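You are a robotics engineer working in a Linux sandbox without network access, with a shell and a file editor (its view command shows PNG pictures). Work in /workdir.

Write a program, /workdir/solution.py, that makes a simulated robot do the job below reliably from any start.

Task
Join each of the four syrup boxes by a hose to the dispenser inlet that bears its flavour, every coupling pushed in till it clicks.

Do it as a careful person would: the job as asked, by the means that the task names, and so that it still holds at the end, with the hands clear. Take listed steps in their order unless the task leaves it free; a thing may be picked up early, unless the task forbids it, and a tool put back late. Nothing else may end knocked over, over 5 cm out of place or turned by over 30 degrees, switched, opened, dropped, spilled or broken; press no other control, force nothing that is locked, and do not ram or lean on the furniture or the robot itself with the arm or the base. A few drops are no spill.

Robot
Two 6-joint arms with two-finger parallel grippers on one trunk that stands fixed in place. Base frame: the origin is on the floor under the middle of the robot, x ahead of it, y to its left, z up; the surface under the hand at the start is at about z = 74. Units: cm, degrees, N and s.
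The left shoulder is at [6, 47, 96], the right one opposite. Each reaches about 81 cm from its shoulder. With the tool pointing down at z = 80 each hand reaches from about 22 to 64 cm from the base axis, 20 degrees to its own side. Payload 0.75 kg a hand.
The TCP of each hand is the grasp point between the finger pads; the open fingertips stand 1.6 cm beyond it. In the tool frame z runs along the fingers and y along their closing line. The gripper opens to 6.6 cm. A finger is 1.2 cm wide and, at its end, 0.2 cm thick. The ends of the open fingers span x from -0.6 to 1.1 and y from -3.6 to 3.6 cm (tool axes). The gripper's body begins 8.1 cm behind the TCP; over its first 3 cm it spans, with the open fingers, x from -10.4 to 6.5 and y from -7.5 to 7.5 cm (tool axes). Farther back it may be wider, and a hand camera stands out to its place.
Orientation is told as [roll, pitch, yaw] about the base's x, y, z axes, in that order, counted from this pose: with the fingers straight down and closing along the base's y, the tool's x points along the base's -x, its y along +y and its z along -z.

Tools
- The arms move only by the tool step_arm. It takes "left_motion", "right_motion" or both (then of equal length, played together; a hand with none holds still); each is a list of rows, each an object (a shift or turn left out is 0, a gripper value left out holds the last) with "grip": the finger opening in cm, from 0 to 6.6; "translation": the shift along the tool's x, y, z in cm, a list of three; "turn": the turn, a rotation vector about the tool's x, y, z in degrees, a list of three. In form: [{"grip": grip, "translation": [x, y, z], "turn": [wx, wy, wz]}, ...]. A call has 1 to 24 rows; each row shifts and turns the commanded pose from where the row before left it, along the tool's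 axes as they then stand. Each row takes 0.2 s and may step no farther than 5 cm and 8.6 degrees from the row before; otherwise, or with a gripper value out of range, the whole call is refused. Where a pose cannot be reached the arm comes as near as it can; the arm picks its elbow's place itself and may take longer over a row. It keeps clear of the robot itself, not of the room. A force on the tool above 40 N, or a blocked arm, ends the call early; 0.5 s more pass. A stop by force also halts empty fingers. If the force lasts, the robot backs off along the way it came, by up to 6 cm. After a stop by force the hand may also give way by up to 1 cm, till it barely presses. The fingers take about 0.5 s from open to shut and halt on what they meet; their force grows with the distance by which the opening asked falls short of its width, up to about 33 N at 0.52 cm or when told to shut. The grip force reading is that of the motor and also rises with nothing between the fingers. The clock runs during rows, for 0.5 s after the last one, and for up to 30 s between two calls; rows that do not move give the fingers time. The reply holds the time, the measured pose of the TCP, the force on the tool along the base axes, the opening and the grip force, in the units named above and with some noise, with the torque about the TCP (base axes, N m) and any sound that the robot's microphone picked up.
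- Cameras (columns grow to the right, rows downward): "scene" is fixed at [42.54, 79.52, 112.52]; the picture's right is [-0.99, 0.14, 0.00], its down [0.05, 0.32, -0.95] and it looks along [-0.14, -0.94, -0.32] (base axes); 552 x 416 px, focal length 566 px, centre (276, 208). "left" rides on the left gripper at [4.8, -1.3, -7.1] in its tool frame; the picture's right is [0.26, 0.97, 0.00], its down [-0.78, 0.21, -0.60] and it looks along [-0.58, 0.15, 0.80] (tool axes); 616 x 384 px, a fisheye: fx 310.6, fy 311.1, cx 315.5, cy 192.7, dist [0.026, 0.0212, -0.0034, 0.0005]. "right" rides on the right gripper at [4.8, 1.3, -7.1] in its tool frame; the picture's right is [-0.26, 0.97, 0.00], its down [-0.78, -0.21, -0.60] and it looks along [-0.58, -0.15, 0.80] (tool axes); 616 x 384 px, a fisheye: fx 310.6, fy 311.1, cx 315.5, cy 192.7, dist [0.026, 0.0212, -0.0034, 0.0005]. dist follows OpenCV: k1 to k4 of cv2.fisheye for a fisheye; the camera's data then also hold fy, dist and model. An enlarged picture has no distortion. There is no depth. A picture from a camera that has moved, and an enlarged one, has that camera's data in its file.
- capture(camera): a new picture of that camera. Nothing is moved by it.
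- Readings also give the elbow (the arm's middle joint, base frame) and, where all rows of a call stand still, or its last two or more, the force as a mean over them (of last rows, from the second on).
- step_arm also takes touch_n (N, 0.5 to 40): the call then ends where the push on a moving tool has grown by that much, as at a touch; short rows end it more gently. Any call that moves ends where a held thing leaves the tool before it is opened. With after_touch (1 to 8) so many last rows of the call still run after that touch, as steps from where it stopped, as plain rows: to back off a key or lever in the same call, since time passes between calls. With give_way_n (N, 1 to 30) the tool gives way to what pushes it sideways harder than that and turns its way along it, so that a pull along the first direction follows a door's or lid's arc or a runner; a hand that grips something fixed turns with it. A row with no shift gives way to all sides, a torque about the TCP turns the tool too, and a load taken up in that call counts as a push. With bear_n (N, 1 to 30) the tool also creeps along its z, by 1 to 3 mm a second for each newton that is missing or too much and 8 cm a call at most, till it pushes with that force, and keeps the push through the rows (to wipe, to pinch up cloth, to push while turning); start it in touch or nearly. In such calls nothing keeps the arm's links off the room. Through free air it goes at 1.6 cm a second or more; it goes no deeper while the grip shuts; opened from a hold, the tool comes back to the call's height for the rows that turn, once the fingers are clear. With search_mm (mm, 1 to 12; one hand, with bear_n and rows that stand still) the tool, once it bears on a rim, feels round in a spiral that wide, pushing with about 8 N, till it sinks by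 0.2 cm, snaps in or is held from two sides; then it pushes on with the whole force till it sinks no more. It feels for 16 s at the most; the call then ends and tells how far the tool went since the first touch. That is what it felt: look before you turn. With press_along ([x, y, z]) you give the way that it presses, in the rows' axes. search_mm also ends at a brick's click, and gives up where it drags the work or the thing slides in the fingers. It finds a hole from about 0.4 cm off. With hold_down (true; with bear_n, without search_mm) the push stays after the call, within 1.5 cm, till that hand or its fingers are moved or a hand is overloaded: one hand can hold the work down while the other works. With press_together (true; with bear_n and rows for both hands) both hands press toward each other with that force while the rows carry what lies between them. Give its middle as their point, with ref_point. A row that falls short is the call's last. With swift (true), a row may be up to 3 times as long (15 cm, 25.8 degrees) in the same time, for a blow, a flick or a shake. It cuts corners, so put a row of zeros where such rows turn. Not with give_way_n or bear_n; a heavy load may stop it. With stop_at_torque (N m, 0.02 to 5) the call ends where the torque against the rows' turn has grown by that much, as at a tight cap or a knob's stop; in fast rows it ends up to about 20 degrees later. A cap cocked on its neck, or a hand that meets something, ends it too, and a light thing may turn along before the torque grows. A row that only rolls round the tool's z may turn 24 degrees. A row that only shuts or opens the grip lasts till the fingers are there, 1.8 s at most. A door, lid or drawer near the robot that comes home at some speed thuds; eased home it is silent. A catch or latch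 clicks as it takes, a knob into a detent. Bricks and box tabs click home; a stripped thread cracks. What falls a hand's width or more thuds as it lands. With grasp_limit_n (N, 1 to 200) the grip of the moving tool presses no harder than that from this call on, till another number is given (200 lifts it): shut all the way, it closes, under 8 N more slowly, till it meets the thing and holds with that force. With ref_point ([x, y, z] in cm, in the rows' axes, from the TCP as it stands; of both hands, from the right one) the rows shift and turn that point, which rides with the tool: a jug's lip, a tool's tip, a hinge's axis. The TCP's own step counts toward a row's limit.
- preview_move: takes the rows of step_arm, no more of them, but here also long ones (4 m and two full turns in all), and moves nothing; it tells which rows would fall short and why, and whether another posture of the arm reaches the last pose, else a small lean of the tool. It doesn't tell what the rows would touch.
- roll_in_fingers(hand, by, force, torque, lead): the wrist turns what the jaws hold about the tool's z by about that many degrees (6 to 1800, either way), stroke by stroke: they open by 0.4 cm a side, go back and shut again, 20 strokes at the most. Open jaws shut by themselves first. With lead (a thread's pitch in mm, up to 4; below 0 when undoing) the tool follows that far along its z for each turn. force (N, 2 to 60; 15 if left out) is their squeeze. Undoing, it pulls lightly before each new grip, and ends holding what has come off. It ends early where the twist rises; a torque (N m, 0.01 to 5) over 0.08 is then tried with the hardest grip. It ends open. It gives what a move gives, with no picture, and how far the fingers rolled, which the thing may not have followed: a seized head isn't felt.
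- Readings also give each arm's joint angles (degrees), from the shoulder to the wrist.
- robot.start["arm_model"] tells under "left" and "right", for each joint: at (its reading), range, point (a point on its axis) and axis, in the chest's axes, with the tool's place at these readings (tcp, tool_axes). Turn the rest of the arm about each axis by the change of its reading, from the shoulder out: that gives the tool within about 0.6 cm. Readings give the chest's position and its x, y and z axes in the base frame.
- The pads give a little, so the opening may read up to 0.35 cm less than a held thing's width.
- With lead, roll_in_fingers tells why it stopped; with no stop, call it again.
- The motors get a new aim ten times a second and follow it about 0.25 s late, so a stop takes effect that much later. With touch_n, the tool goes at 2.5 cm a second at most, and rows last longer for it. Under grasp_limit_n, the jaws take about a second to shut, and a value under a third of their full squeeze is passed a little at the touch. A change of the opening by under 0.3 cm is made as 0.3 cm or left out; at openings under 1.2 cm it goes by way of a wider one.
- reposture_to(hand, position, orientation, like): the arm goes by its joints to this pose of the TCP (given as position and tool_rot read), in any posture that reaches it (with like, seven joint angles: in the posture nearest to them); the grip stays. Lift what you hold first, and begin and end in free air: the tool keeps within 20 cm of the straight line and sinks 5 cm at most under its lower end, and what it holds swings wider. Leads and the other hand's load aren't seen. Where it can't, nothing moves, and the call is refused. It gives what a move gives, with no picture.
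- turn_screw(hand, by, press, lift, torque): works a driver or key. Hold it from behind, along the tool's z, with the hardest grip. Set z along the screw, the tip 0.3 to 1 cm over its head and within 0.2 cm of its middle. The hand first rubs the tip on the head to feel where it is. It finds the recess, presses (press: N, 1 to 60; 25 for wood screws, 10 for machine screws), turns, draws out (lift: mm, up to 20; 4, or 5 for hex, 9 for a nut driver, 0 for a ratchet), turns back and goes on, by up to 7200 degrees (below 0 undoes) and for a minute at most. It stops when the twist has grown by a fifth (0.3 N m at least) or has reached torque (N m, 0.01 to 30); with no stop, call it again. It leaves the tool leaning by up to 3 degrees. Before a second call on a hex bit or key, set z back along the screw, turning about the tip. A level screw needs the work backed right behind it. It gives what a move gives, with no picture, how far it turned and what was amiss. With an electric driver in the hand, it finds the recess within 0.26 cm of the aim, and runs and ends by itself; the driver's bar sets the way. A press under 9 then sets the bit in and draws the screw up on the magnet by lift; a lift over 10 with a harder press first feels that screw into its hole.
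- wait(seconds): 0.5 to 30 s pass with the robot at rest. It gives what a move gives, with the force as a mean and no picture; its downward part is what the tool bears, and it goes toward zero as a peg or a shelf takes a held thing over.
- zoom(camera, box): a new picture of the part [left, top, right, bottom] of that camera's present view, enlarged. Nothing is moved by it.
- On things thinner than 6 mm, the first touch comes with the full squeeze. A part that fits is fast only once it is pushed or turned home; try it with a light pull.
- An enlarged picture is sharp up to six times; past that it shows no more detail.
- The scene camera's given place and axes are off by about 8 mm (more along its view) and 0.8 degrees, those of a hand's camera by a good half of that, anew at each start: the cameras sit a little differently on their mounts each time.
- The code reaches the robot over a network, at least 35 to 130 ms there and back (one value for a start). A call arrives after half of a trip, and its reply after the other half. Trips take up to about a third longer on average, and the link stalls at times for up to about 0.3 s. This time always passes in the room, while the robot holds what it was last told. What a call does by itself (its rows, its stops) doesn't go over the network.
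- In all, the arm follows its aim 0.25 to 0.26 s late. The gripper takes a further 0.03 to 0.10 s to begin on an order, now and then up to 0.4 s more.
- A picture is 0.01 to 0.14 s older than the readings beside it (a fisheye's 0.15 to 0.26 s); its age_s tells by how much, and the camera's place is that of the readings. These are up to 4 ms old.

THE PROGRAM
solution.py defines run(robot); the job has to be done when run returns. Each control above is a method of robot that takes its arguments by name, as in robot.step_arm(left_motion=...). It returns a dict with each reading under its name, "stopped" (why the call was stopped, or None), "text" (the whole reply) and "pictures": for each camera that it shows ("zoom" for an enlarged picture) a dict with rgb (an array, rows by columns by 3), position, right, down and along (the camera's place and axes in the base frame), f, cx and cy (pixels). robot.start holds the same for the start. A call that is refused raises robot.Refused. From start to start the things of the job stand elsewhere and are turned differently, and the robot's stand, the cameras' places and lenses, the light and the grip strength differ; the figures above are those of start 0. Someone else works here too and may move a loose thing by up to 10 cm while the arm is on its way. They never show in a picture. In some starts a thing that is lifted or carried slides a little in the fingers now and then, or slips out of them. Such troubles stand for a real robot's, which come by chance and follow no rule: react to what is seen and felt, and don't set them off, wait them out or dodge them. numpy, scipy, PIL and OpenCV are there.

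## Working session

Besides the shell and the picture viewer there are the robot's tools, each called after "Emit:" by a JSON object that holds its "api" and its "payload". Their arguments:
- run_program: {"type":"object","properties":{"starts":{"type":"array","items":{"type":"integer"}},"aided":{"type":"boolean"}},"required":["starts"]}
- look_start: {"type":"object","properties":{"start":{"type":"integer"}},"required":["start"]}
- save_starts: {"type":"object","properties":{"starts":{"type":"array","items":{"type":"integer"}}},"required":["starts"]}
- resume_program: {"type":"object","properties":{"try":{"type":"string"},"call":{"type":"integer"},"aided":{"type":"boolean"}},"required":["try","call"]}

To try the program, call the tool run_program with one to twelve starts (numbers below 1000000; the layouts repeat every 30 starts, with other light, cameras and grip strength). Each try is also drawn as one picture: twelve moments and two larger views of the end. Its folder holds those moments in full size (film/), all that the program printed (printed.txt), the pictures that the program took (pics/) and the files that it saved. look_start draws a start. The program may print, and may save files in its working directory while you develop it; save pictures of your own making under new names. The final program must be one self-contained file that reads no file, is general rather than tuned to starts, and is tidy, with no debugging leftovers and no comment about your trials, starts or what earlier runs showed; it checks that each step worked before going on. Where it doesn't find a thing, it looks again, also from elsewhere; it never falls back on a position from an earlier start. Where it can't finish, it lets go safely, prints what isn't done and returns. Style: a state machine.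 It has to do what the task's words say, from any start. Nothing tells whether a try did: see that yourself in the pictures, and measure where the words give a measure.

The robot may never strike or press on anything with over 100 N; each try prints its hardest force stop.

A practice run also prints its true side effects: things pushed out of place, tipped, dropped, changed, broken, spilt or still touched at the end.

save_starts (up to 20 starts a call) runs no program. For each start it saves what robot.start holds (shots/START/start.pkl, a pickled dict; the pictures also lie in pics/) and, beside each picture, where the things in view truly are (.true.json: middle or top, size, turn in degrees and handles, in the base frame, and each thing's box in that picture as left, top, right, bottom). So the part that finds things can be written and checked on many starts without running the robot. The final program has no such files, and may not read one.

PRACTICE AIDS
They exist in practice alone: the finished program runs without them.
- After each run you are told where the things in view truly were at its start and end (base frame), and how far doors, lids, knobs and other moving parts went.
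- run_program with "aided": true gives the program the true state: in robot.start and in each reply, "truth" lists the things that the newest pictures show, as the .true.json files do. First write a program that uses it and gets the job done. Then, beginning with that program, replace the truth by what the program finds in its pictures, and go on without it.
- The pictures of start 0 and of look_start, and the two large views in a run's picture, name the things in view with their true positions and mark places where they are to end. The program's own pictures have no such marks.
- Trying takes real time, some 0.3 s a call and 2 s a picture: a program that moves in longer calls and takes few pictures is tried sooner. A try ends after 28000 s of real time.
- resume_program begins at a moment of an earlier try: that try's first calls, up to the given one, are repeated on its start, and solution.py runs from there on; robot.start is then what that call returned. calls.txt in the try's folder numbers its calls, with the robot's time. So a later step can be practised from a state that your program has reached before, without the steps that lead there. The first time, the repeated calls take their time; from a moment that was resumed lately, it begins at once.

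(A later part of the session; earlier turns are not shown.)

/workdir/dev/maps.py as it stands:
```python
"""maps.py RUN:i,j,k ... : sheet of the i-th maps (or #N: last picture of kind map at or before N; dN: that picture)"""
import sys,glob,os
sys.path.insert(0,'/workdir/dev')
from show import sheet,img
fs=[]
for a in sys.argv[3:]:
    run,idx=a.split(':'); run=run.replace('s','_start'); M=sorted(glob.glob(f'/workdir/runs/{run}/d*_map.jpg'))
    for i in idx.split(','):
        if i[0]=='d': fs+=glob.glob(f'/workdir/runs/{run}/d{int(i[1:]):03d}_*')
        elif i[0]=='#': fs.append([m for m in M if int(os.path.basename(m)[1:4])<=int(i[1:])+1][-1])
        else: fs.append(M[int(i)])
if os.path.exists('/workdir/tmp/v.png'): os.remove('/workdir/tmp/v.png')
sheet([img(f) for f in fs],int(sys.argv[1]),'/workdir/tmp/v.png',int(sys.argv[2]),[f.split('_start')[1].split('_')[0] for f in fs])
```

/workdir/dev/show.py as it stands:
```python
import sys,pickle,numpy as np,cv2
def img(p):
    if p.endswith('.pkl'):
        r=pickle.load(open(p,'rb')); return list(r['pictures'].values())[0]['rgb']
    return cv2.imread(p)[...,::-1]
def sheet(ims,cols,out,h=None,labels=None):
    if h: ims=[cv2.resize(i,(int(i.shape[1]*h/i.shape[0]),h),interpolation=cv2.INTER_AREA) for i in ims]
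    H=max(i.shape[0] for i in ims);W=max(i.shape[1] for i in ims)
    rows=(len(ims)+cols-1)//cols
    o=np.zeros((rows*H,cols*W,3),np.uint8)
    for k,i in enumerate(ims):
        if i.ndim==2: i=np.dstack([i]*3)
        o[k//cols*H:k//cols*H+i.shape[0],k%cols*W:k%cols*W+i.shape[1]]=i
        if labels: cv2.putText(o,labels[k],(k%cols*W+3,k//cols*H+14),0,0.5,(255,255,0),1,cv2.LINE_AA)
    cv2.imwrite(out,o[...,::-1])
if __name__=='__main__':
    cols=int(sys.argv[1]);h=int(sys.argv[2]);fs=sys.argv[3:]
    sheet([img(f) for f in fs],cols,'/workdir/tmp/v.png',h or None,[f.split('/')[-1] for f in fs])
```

```bash
cd /workdir; grep -h -B7 "SETBACK pick the fingers do not hold" runs/043_start{12,20,9}/log.txt | cut -c1-120 | head -100; grep -h "opening" runs/043_start*/log.txt | awk '{printf "%s ", $2}'
```

```text
   down [-0.02  0.01  1.91] [0.6 1.8 1.9] #93
   down [ 0.01 -0.15  1.33] [1.5 1.  2.4] #93
   down [0.07 0.05 0.82] [0.2 0.2 1.7] #93
   down [-0.09 -0.03  0.26] [ 2.3 -0.8  2.2] #93
   down [-0.32 -0.1  -0.07] [-3.3  0.2  2.8] #93
   down [-0.29 -0.11 -0.09] [-7.5 -2.2 15.1] #93
  opening 2.76 #93
SETBACK pick the fingers do not hold what they should #93
--
   down [-0.15  0.13  1.63] [-4.8 -0.7  2.8] #98
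   down [0.01 0.11 1.12] [-4.9 -0.6  2.2] #98
   down [0.05 0.11 0.66] [-4.1 -0.6  3.2] #98
   down [ 0.36 -0.07  0.18] [2.5 0.8 1.5] #98
   down [ 0.   -0.09 -0.01] [0.3 0.5 1.3] #98
   down [-0.01 -0.09 -0.04] [ 0.4 -0.2  7.3] #98
  opening 2.07 #98
SETBACK pick the fingers do not hold what they should #98
--
   down [-0.1  -0.13  1.17] [-0.5  0.5  2.4] #103
   down [-0.25 -0.21  0.56] [-3.1 -0.3  2.9] #103
   down [-0.11 -0.07  0.29] [-4.1 -1.5  1.8] #103
   down [ 0.12 -0.04  0.09] [-1.8 -1.7  1.7] #103
   down [ 0.1  -0.06 -0.06] [-3.2 -2.6  5.9] #103
   down [ 0.12 -0.06 -0.07] [-4.1 -4.7 15. ] #103
  opening 2.22 #103
SETBACK pick the fingers do not hold what they should #103
--
   down [0.22 0.09 1.95] [-2.3  1.6  2.5] #162
   down [0.18 0.04 1.44] [-2.1  2.2  1.6] #162
   down [ 0.18 -0.1   0.97] [-1.2 -0.5  2.6] #162
   down [ 0.06 -0.07  0.48] [ 1.3 -0.2  2.7] #162
   down [-0.44  0.03  0.01] [-5.4  1.2  1.9] #162
   down [-0.35  0.   -0.01] [-7.5  1.6  9.9] #162
  opening 3.06 #162
SETBACK pick the fingers do not hold what they should #162
--
   down [-0.17  0.16  1.28] [-3.1  2.2  2.3] #167
   down [-0.09  0.09  0.69] [-3.5  1.4  2.2] #167
   down [ 0.08 -0.01  0.2 ] [-2.6  1.5  3. ] #167
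   down [ 0.02  0.02 -0.01] [-2.8  1.2  3.4] #167
   down [ 0.03  0.02 -0.01] [-3.   0.8  6.3] #167
   down [ 0.06  0.02 -0.02] [-2.8  2.  11.6] #167
  opening 2.46 #167
SETBACK pick the fingers do not hold what they should #167
--
   down [ 0.26 -0.14  1.64] [-0.2 -1.   2.3] #172
   down [ 0.03 -0.07  1.08] [-1.6  0.4  2.7] #172
   down [ 0.1  -0.01  0.53] [ 0.9 -1.1  1.7] #172
   down [0.06 0.08 0.35] [ 1.6 -0.3  2.4] #172
   down [-0.01  0.1   0.08] [0.4 0.1 3.6] #172
   down [ 0.03  0.11 -0.04] [ 1.6  1.1 10.1] #172
  opening 2.07 #172
SETBACK pick the fingers do not hold what they should #172
--
   down [ 0.12 -0.07  1.2 ] [-0.7 -0.3  3.3] #98
   down [-0.06  0.01  0.57] [-1.9 -0.8  2.8] #98
   down [-0.18 -0.08  0.28] [-3.5 -2.   2.3] #98
   down [0.07 0.01 0.01] [-1.  -0.6  1.8] #98
   down [ 0.05  0.02 -0.02] [-2.2 -2.1  5. ] #98
   down [ 0.07  0.02 -0.03] [-5.4 -2.7 11.3] #98
  opening 2.13 #98
SETBACK pick the fingers do not hold what they should #98
--
   down [-0.1  -0.17  1.8 ] [-1.3  0.   1. ] #103
   down [ 0.03 -0.26  1.18] [-1.8 -1.1  1.4] #103
   down [ 0.07 -0.22  0.69] [-3.5 -2.3  3.6] #103
   down [0.01 0.03 0.14] [-2.1 -0.8  2.6] #103
   down [ 0.02  0.02 -0.07] [-1.6 -1.4  3.9] #103
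   down [ 0.04  0.02 -0.07] [-4.8 -4.1  9.6] #103
  opening 2.16 #103
SETBACK pick the fingers do not hold what they should #103
--
   down [-0.01  0.02  1.88] [-0.6  0.4  2.5] #108
   down [0.01 0.02 1.39] [0.2 1.6 2.1] #108
   down [0.03 0.04 0.84] [0.3 0.7 2.1] #108
   down [-0.04 -0.04  0.3 ] [0.4 0.5 2.3] #108
   down [-0.1  -0.09 -0.06] [-1.5 -0.3  4.1] #108
   down [-0.07 -0.1  -0.06] [-4.1 -3.8 10.7] #108
  opening 2.35 #108
SETBACK pick the fingers do not hold what they should #108
--
   down [-0.02  0.05  2.37] [0.9 0.5 3.1] #172
   down [-0.08 -0.06  1.78] [ 0.8 -0.2  2.2] #172
   down [ 0.06 -0.1   1.23] [ 0.1 -0.1  2.8] #172
   down [ 0.05 -0.04  0.75] [ 1.3 -1.1  2.5] #172
   down [-0.23  0.03  0.1 ] [-0.1  0.1  2.6] #172
   down [-0.17  0.01 -0.06] [-2.2  0.8  7.6] #172
  opening 0.03 #172
SETBACK pick the fingers do not hold what they should #172
--
   down [-0.3   0.15  1.54] [-4.7  1.2  2.8] #177
   down [-0.03  0.09  1.09] [-3.7  1.3  3.2] #177
   down [ 0.13 -0.05  0.6 ] [-2.1  0.9  2.3] #177
   down [-0.01  0.11  0.28] [-3.8  1.5  2.1] #177
   down [-0.04  0.1   0.06] [-3.5  2.3  3.4] #177
   down [ 0.06  0.05 -0.07] [-4.   3.7  7.3] #177
  opening 0.25 #177
SETBACK pick the fingers do not hold what they should #177
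--
   down [0.1  0.31 1.52] [-0.5  0.4  2. ] #99
-0.32 1.65 10.48 1.66 -14.72 1.65 4.64 1.65 7.12 1.63 0.40 0.61 6.60 1.65 6.15 1.66 -13.86 1.63 0.40 0.65 11.57 1.63 37.09 0.61 44.76 0.97 15.58 44.78 26.67 1.65 44.07 47.51 50.17 -0.06 1.65 64.63 0.66 54.70 0.61 51.56 0.59 55.56 0.29 53.17 0.58 33.38 1.67 49.49 0.46 37.21 1.67 52.27 0.31 53.07 0.61 45.89 0.61 50.05 0.70 35.60 40.31 1.68 2.25 1.65 17.55 1.67 56.83 62.87 101.11 115.83 142.53 164.83 1.26 1.65 25.88 1.65 -6.65 1.65 -0.66 1.65 12.63 1.65 -17.52 1.65 0.40 2.76 0.40 2.07 1.20 2.22 6.25 10.94 1.65 5.57 1.65 -18.86 1.68 0.40 3.06 1.60 2.46 2.84 2.07 3.16 1.65 10.39 1.65 -5.48 1.65 6.33 1.68 13.41 1.65 0.40 0.66 0.21 8.11 1.65 5.64 1.65 0.91 1.49 3.16 0.63 13.21 1.68 1.51 1.65 -0.68 1.65 6.13 1.62 8.58 1.65 -15.23 1.65 7.52 1.65 40.17 0.57 20.39 1.65 5.22 0.55 0.80 1.65 8.73 1.68 0.80 0.70 15.98 1.65 20.97 0.62 6.90 8.64 13.05 1.65 3.35 1.65 11.97 1.65 -20.47 1.65 2.50 1.65 14.45 1.65 0.40 2.13 2.00 2.16 3.20 2.35 7.06 1.62 26.11 1.65 12.87 1.65 32.96 0.03 34.13 0.25 24.06 39.03 0.34 37.37 0.53 35.27 1.65 0.97 1.67 27.93 1.63 9.36 1.67 20.19 1.67 12.32 1.67 23.54 1.67 7.35 1.67 36.97 32.87 46.28 2.65 52.24 1.90 61.99 75.62 0.40 1.29 -0.27 1.65 40.10 0.63 37.70 2.66 46.87 0.66 52.51 55.21 1.93 61.08 2.03 67.38 1.93 75.78 0.63 46.85 0.94 42.84 49.91 1.01 82.36 1.99 2.09 1.66 2.83 1.66 7.42 1.73 5.53 1.66 1.27 1.66 -13.99 1.63 0.80 0.64 2.72 1.66 6.72 1.63 4.64 1.73 6.79 0.70 8.59 1.66 17.05 0.61 8.59 21.17 0.64 7.30 1.63 5.64 1.65 19.22 1.65 6.85 1.65 -0.20 1.65 5.69 1.65 0.84 1.54 2.80 1.84 5.48 0.65 1.77 1.65 -2.64 1.65 0.80 0.61 1.89 1.65 -0.46 1.65 
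```

```bash
cd /workdir; python3 dev/maps.py 4 330 043s4:0,1,2,4 043s10:0,1,2,6,7,12,14,15
```

```text
(no output)
```

View /workdir/tmp/v.png

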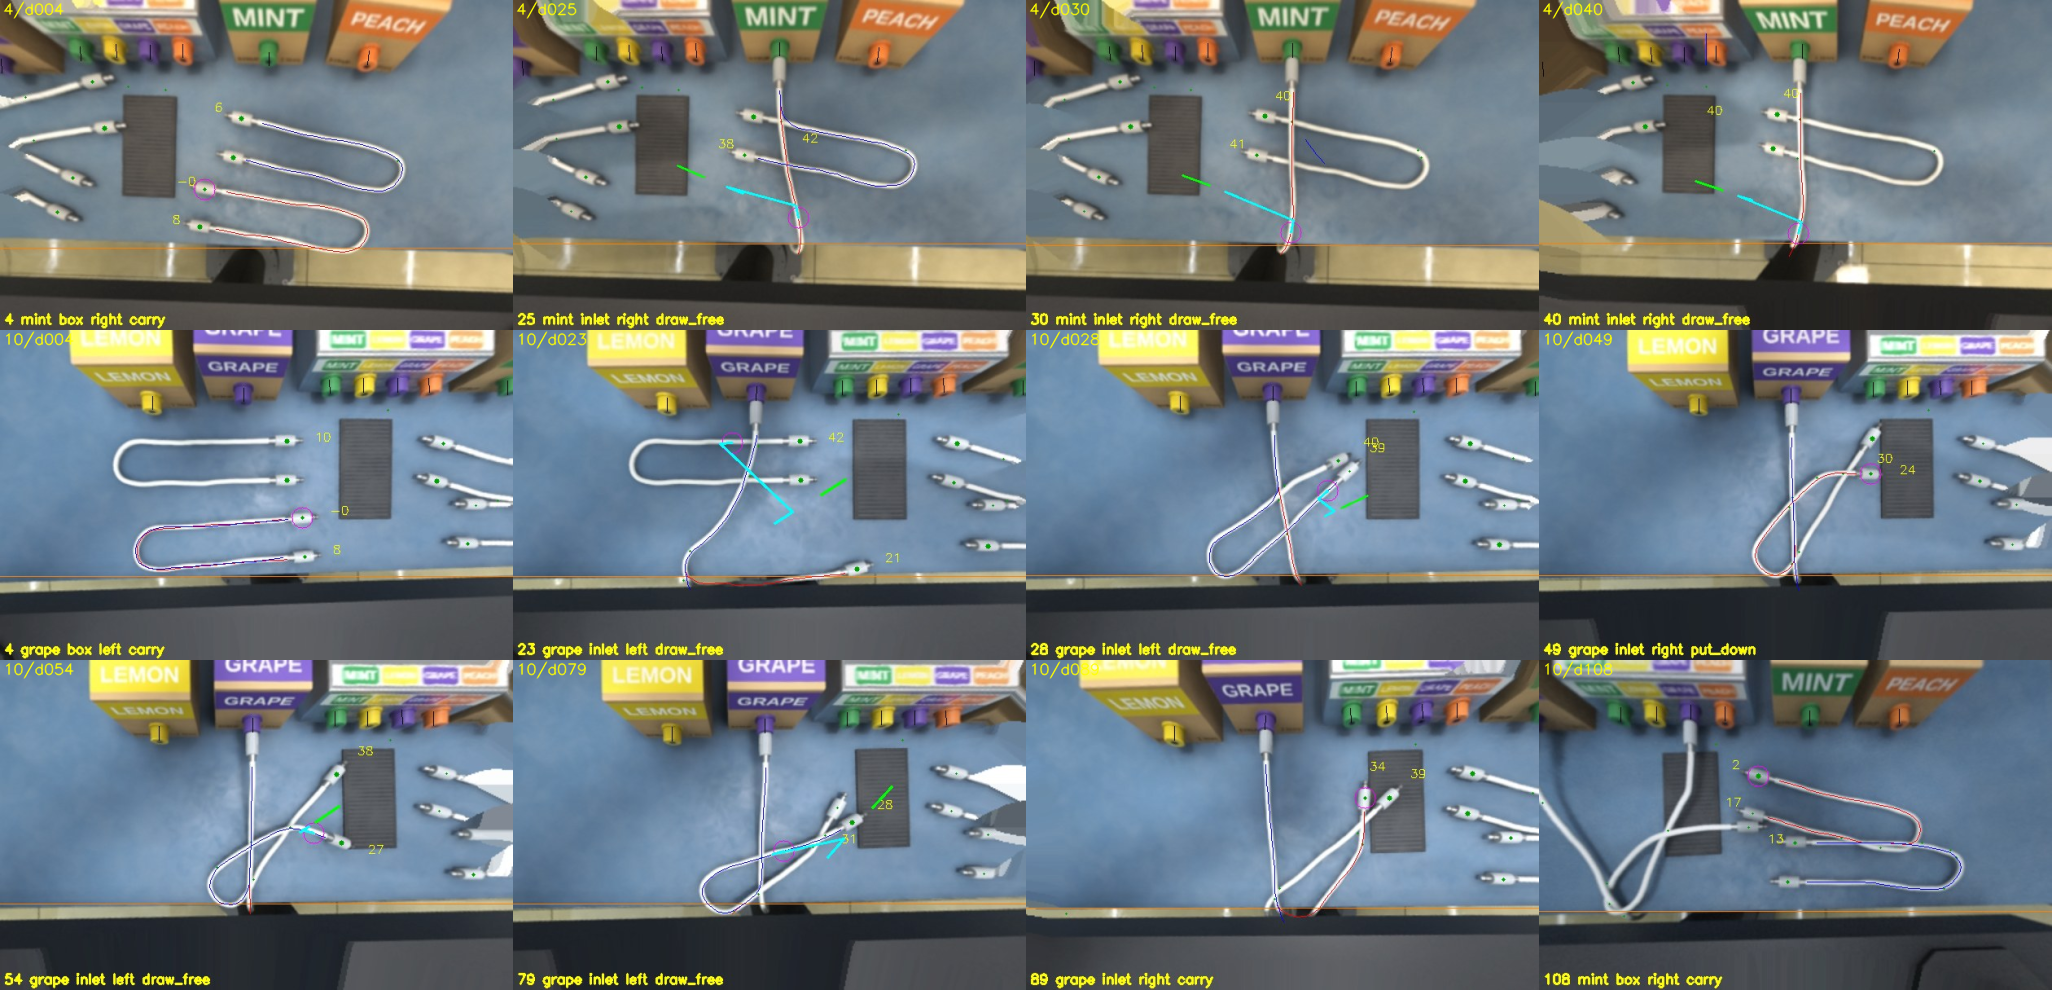

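```bash
cd /workdir; python3 dev/maps.py 5 270 043s3:0,1,4,5,7 043s6:2,3 043s9:0,1 043s10:15 043s12:0,1 043s14:0,1,3 043s14:4 043s16:0,1,3,4 043s20:3,4 043s10:16 043s3:8,9
```

```text
(no output)
```

View /workdir/tmp/v.png

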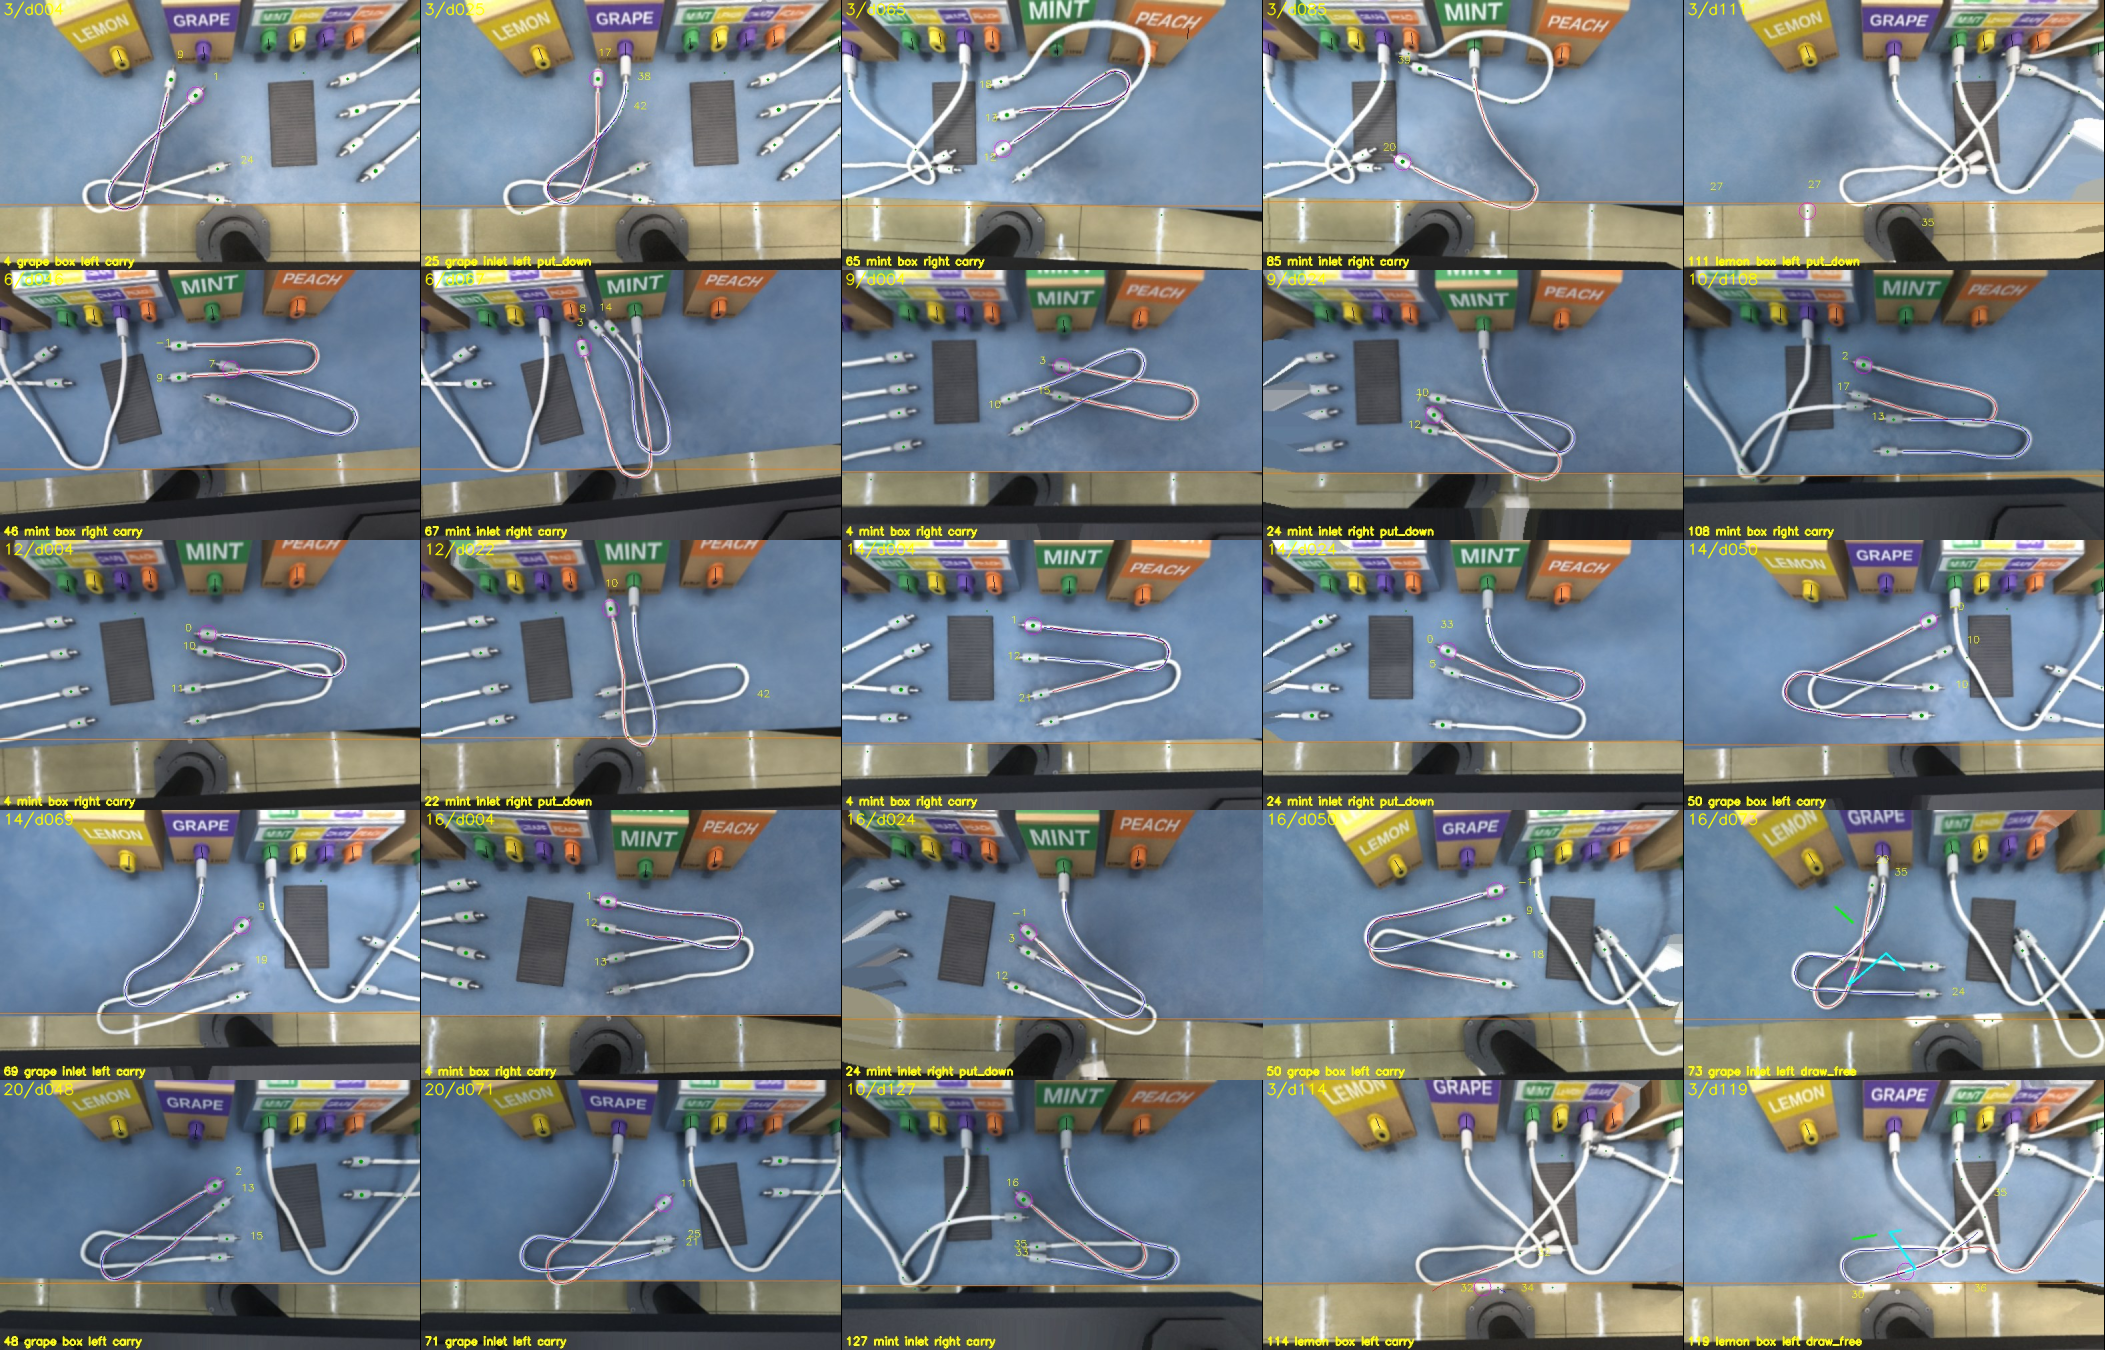

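```bash
cd /workdir; python3 dev/maps.py 5 270 043s0:0,1,2,3,4,5,6,7,8,9,10,11,12,13,14 043s6:0,1 043s9:3,4 043s12:3,4 043s20:0,1 043s0:15,16; cat tmp/s12.py; cat dev/ev.py
```

```text
"""first carry variants"""
exec(open('/workdir/dev/ev.py').read())
CASES=[(st,sd,k) for st,sd in sorted(CROSS) for k in (4,1,2,3)]+[(st,sd,1) for st in range(30) for sd in (1,-1) if (st,sd) not in CROSS]
def save(p): return p.w.d.qpos.copy(),p.w.par,p.name
def make(c):
    p=Play(*c); return c,(save(p) if min(p.w.nodes(i)[:,2].min() for i in (0,1))>73 else None)
if not os.path.exists('/workdir/tmp/init.pkl'):
    with Pool(2) as pool: pickle.dump({c:s for c,s in pool.map(make,CASES,4) if s},open('/workdir/tmp/init.pkl','wb'))
INIT=pickle.load(open('/workdir/tmp/init.pkl','rb'))
def restore(c):
    st,side,seed=c
    if st not in LAY: LAY[st]=layout(st),arms_of(st),{}
    p=Play.__new__(Play); (S,H),p.arms,p.ways=LAY[st]; q,par,p.name=INIT[c]; p.side=side; p.w=World(S,2,par); p.w.d.qpos[:]=q; mujoco.mj_forward(p.w.m,p.w.d)
    p.events,p.ims,p.arm=[],[],p.arms[side]; p.outer,p.inner=('lemon','grape') if side>0 else ('peach','mint'); p.snap('start'); return p
def sight(p,key):
    w,arm=p.w,p.arm; s=w.sockets[key]; roll=(plugging_roll(arm,fake_survey(w),key,s,w.held,0) or (0,0))[1]; axes=plugging_pose(w.held,s,0,roll).axes
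    for v in ((-4.5,-7,20),(-4.5,7,20),(-10,-9,24),(-2,9,24)):
        pose=Pose(s.origin-axes@(arm.camera+np.multiply(v,[1,-arm.side,1])),axes).raised_to(CARRY_HEIGHT)
        if arm.reaches(pose): break
    return pose
def go(p,pose,step=3.5): p.w.follow(p.arm.route(p.w.hand,pose),step)
def trial(job):
    name,c=job; p=restore(c); w=p.w; key=p.inner,'box'; kw=eval('dict('+name+')')
    i=kw.get('hose',0); e=p.handed(i)^kw.get('left',0); B0=w.nodes(1-i); w.grab(i,e,Grasp()); do_lift(w); S=sight(p,key); h=w.hand
    if 'via' in kw:
        for dx,dy,z,share,*tilt in kw['via']:   # place relative to the socket (y outward); None: where the hand is
            s=w.sockets[key].origin; axes=p.arm.forward(p.arm.solve(h)+share*(p.arm.solve(S)-p.arm.solve(h)))[0].axes if share<=1 else turn((share-1)*np.pi/2*p.side*UP)@S.axes
            if tilt: axes=axes@turn(np.radians(tilt[0])*Y)
            pose=Pose(np.array([h.position[0] if dx is None else s[0]+dx,h.position[1] if dy is None else s[1]+dy*p.side,z]),axes)
            if not p.arm.reaches(pose): p.events.append('unreach')
            w.follow([pose],kw.get('step',3)); p.snap('via')
    do_carry(w,p.arm,key); p.snap('plugged'); f=w.coupling(i,1-e).at(3.1); st=state(w,i,1-e); B=w.nodes(1-i)
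    p.events+=[st] if st!='open' else ['edge'] if f[0]<max(w.edge+3,24) else ['box'] if f[0]>w.xf-6 else []
    if B[:,2].max()<73: p.events.append('Blost')
    elif min(w.coupling(1-i,k).at(3)[2] for k in (0,1))<73: p.events.append('Bhang')
    if np.linalg.norm(B-B0,axis=1).max()>8: p.events.append('Bmoved')
    pickle.dump([cv2.imencode('.jpg',x)[1] for x in p.ims],open(f'/workdir/tmp/ev/{kw.get("n","v")}_{p.name}.pkl','wb'))
    return c,p.name,p.events,(f[0]-w.xf,(f[1]-w.sockets[key].origin[1])*p.side)
def report(name,cases):
    t=time.time()
    with Pool(2) as pool: R=pool.map(trial,[(name,c) for c in cases],3)
    print(name,f'({time.time()-t:.0f}s)')
    for sel in (False,True):
        Q=[r for r in R if (r[0][:2] in CROSS)==sel]
        if Q: print('   ',len(Q),dict(sorted(Counter(e for r in Q for e in set(r[2])).items())),'F',np.percentile([r[3] for r in Q],[10,50,90],axis=0).T.round(0).tolist(),*[r[1] for r in Q if {'fell','Blost'}&set(r[2])][:8],flush=True)
if __name__=='__main__':
    for name in sys.argv[1:]: report(name,list(INIT))
"""Plays strategies on my hose model."""
exec(open('/workdir/dev/hs.py').read())
from multiprocessing import Pool
from collections import Counter
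note = lambda *a: None
LAY = {}
CROSS = {(1,-1),(3,1),(3,-1),(4,1),(6,-1),(9,-1),(10,-1),(12,-1),(13,-1),(14,1),(14,-1),(16,1),(16,-1),(19,1),(20,1),(21,-1),(22,-1),(23,-1),(27,1)}

def dense(P, k=4): return np.array([np.interp(np.arange(0, len(P) - .99, 1 / k), np.arange(len(P)), c) for c in P.T]).T

class TrueMap(HoseMap):
    def __init__(self, w):
        self.low, self.height = np.array([w.xf - 42, w.yd - 62]), 74.7; im = np.zeros((620, 270), 'u1')
        px = lambda p: np.round((np.asarray(p)[..., :2] - self.low) / self.CELL * 8 - 4).astype('i4')
        for i in range(w.count):
            cv2.polylines(im, [px(w.nodes(i))], False, 255, 4, 8, 3)
            for e in (0, 1):
                c = w.coupling(i, e); cv2.line(im, px(c.at(0.3)), px(c.at(5.7)), 255, 4, 8, 3)
                l = axes_along(unit(c.axis * LEVEL + 1e-6))[1] * 0.8
                cv2.fillConvexPoly(im, px(np.array([c.at(1.5) + l, c.at(4.7) + l, c.at(4.7) - l, c.at(1.5) - l])), 255, 8, 3)
        self.white = cv2.GaussianBlur(im.astype('f4') / 255, (0, 0), 0.7)
        self.room = self.CELL * ndimage.distance_transform_edt(self.white < 0.6).astype('f4')

def true_survey(w, side):
    s = Survey.__new__(Survey); s.__dict__.update(fake_survey(w).__dict__); s.side = side; s.map = TrueMap(w); return s

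def state(w, i, e):
    c = w.coupling(i, e); m = c.at(3.1)
    if m[2] < 73.5 or m[0] < w.edge: return 'fell'
    if m[2] > 77.2 or abs(c.axis[2]) > 0.33: return 'tilted'
    body = c.at(np.arange(1.5, 4.8, 0.5)[:, None])
    for j in range(w.count):
        P = dense(w.nodes(j), 6)
        if j == i: P = P[12:] if e == 0 else P[:-12]
        P = np.vstack([P] + [w.coupling(j, f).at(np.arange(0, 5.7, .5)[:, None]) for f in (0, 1) if (j, f) != (i, e)])
        P = P[P[:, 2] > m[2] + 0.4]
        if len(P) and cdist(P[:, :2], body[:, :2]).min() < 0.9: return 'covered'
    return 'open'

def crossings(w):
    A, B = dense(w.nodes(0), 2), dense(w.nodes(1), 2); out = []
    for a, b in zip(A, A[1:]):
        for c, d in zip(B, B[1:]):
            if abs(a - c)[:2].max() > 4: continue
            t, u = np.linalg.solve(np.c_[(b - a)[:2], (c - d)[:2]] + 1e-9 * np.eye(2), (c - a)[:2])
            if 0 <= t < 1 and 0 <= u < 1: out.append((a + t * (b - a), (a + t * (b - a) - c - u * (d - c))[2]))
    return sorted(out, key=lambda o: abs(o[0][1] - w.yd))

def level(c): return lying(c.at(3.1), unit(c.axis * LEVEL + 1e-9))

class Play:
    def __init__(self, st, side, seed, both=False):
        if st not in LAY: LAY[st] = layout(st), arms_of(st), {}
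        (S, H), self.arms, self.ways = LAY[st]; rng = self.rng = np.random.default_rng([st, side + 1, seed]); self.side, self.name = side, f'{st}{"L" if side > 0 else "R"}{seed}'
        self.w = w = World(S, 2, dict(Lg=rng.uniform(13, 19), mc=rng.uniform(15, 40), mu=rng.uniform(0.3, 0.8), muh=rng.uniform(0.6, 1.0)))
        for i, (a, b, bend) in enumerate(H[side]):
            j = rng.normal(0, 0.5, 3) * (seed > 0)
            w.place(i, a + j, b + j, bend + rng.normal(0, 1, 3) * (seed > 0), (rng.uniform(-3, 3), 0), lift=0.2)
        self.kind = seed % 4; C = crossings(w)
        if len(C) == 2:
            (p1, p2), want = [c[0] for c in C], [(1, 1), (1, -1), (-1, 1), (-1, -1)][self.kind]
            for i, sg in ((0, 1), (1, -1)):
                adr = w.m.jnt_qposadr[w.m.body(f'h{i}_0').jntadr[0]]; q = w.d.qpos[adr:adr + 7]; mid = (p1 + p2) / 2; L = np.linalg.norm((p2 - p1)[:2])
                R = turn(np.cross(unit((p2 - p1) * LEVEL), UP) * sg * (want[1] - want[0]) * 0.45 / max(L, 4))
                q[:3] = (mid + R @ (q[:3] * 100 - mid) + UP * (sg * (want[0] + want[1]) * 0.25 + 0.5 + 22 * abs(R[2, :2]).max())) / 100
                q[3:] = quat(R @ Rotation.from_quat(q[[4, 5, 6, 3]]).as_matrix())
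            mujoco.mj_forward(w.m, w.d); self.slow = True
            for _ in range(1500): mujoco.mj_step(w.m, w.d); w.d.qvel *= 0.7
        w.settle(); self.name += ''.join('BA'[int(c[1] > 0)] for c in crossings(w)); self.events, self.ims, self.arm = [], [], self.arms[side]
        self.outer, self.inner = ('lemon', 'grape') if side > 0 else ('peach', 'mint')
        self.snap('start')
    def snap(self, text): self.ims.append(self.w.draw(f'{self.name} {text}', self.side))
    def end(self, i, front): return int((self.w.coupling(i, 1).origin[0] > self.w.coupling(i, 0).origin[0]) == front)
    def handed(self, i):
        """The end from which the hose curves toward the inlets."""
        d = np.diff(self.w.nodes(i) * LEVEL, axis=0); return int(self.side * np.cross(d[:-1], d[1:])[:, 2].sum() < 0)
    def plugging(self, key):
        if key not in self.ways:
            s = fake_survey(self.w); r = {(a.side, t): plugging_roll(a, s, key, s.sockets[key], nominal_hold(t), 1) for a in self.arms.values() for t in (25, 35)}
            self.ways[key] = {k: v for k, v in r.items() if v}
        return self.ways[key]
    def plan(self, i, e, key):
        """The best (cost, arm, grasp, direct) or None."""
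        s = true_survey(self.w, self.side); c = level(self.w.coupling(i, e)); W = self.plugging(key) if key else {}; least = min([v[0] for v in W.values()] + [99]); plans = []
        for cost, arm, G, direct in [(v[0] - least, self.arms[a], [g for g in PLUGGING_GRASPS if g.tilt == t], True) for (a, t), v in W.items()] + [(8, a, SHIFTING_GRASPS, False) for a in self.arms.values()]:
            if plans and cost > min(p[0] for p in plans): continue
            if np.linalg.norm(c.origin - arm.shoulder) > 80: continue
            f = best_grasp(arm, s, c, G, [])
            if f: plans.append((cost + f[0], arm, f[1], direct, f[1].clutter(s.map, c)))
        self.survey = s
        return min(plans, key=lambda p: p[0], default=None)
    def take(self, i, e, key, tag):
        st = state(self.w, i, e)
        if st == 'fell': self.events.append(tag + ':fell'); self.snap(tag + ' fell'); raise Setback
        p = self.plan(i, e, key)
        bad = st if st != 'open' else 'nograsp' if p is None else 'crowded' if p[4] > 0.3 else None
        if bad: self.events.append(f'{tag}:{bad}'); self.snap(f'{tag} {bad}')
        if p is None: p = 0, self.arm, Grasp(), False, 0
        self.before = level(self.w.coupling(i, e)); self.w.grab(i, e, p[2]); do_lift(self.w); self.grasp, self.user = p[2], p[1]
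        return p[3]
    def lay(self, place, g):
        goal = g.pose(place); above = goal.raised_to(91); w = self.w
        w.follow(self.user.route(w.hand, above) + [goal.shifted(3 * UP), goal.shifted(0.3 * UP)], 3); w.run(0.3); w.release()
    def move(self, i, e, key, tag, carry=None):
        w = self.w
        for n in range(1, 5):
            if self.take(i, e, key, tag + 's' * (n > 1)):
                (carry or self.carry)(key); self.snap(tag)
                if w.pull > 4: self.events.append(tag + ':pull'); w.pull = 0
                return
            W = self.plugging(key); taker = self.arms[min(W, key=W.get)[0]]; anchor = next((self.survey.plugged[k] for k in w.plugged if k[0] == key[0]), None)
            self.events.append(f'shift{n}')
            self.lay(*resting_place(self.survey, self.user, self.grasp, taker, min(2 * n + 1, 8), self.before, anchor)); self.snap(tag + ' shifted')
        self.events.append(tag + ':stuck'); raise Setback
    def carry(self, key): do_carry(self.w, self.user, key)

def run_one(job):
    name, st, side, seed = job; p = Play(st, side, seed)
    try: globals()[name](p)
    except Setback as e:
        if e.args: p.events.append('x:' + e.args[0][:20])
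    if 1: pickle.dump([cv2.imencode('.jpg', i)[1] for i in p.ims], open(f'/workdir/tmp/ev/{name}_{p.name}.pkl', 'wb'))
    return job, p.name, p.events

def evaluate(names, seeds=(0,), cases=None):
    os.makedirs('/workdir/tmp/ev', exist_ok=True)
    for name in names:
        t = time.time(); jobs = [(name, st, side, s) for st, side in cases or [(st, side) for st in range(30) for side in (1, -1)] for s in seeds]
        with Pool(2) as pool: R = pool.map(run_one, jobs, 2)
        for grp, sel in (('apart', False), ('crossed', True)):
            Q = [r for r in R if (r[0][1:3] in CROSS) == sel]; bad = [r for r in Q if any(':' in e for e in r[2])]
            if Q: print(name, grp, f'{len(bad)}/{len(Q)} troubled', dict(sorted(Counter(e for r in Q for e in r[2]).items())), '\n     ', ' '.join(r[1] + '!' * any('fell' in e or 'stuck' in e or 'hang' in e for e in r[2]) + '!!' * ('LOST:' in r[2]) for r in bad)[:520], flush=True)
        print(f'   {time.time() - t:.0f} s', flush=True)

def view(name, cases, cols=7):
    ims = []
    for c in cases:
        I = [cv2.imdecode(i, 1) for i in pickle.load(open(f'/workdir/tmp/ev/{name}_{c}.pkl', 'rb'))][:cols]; ims += I + [0 * I[0]] * (cols - len(I))
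    sheet(ims, cols, '/workdir/tmp/v.png', 153)
```

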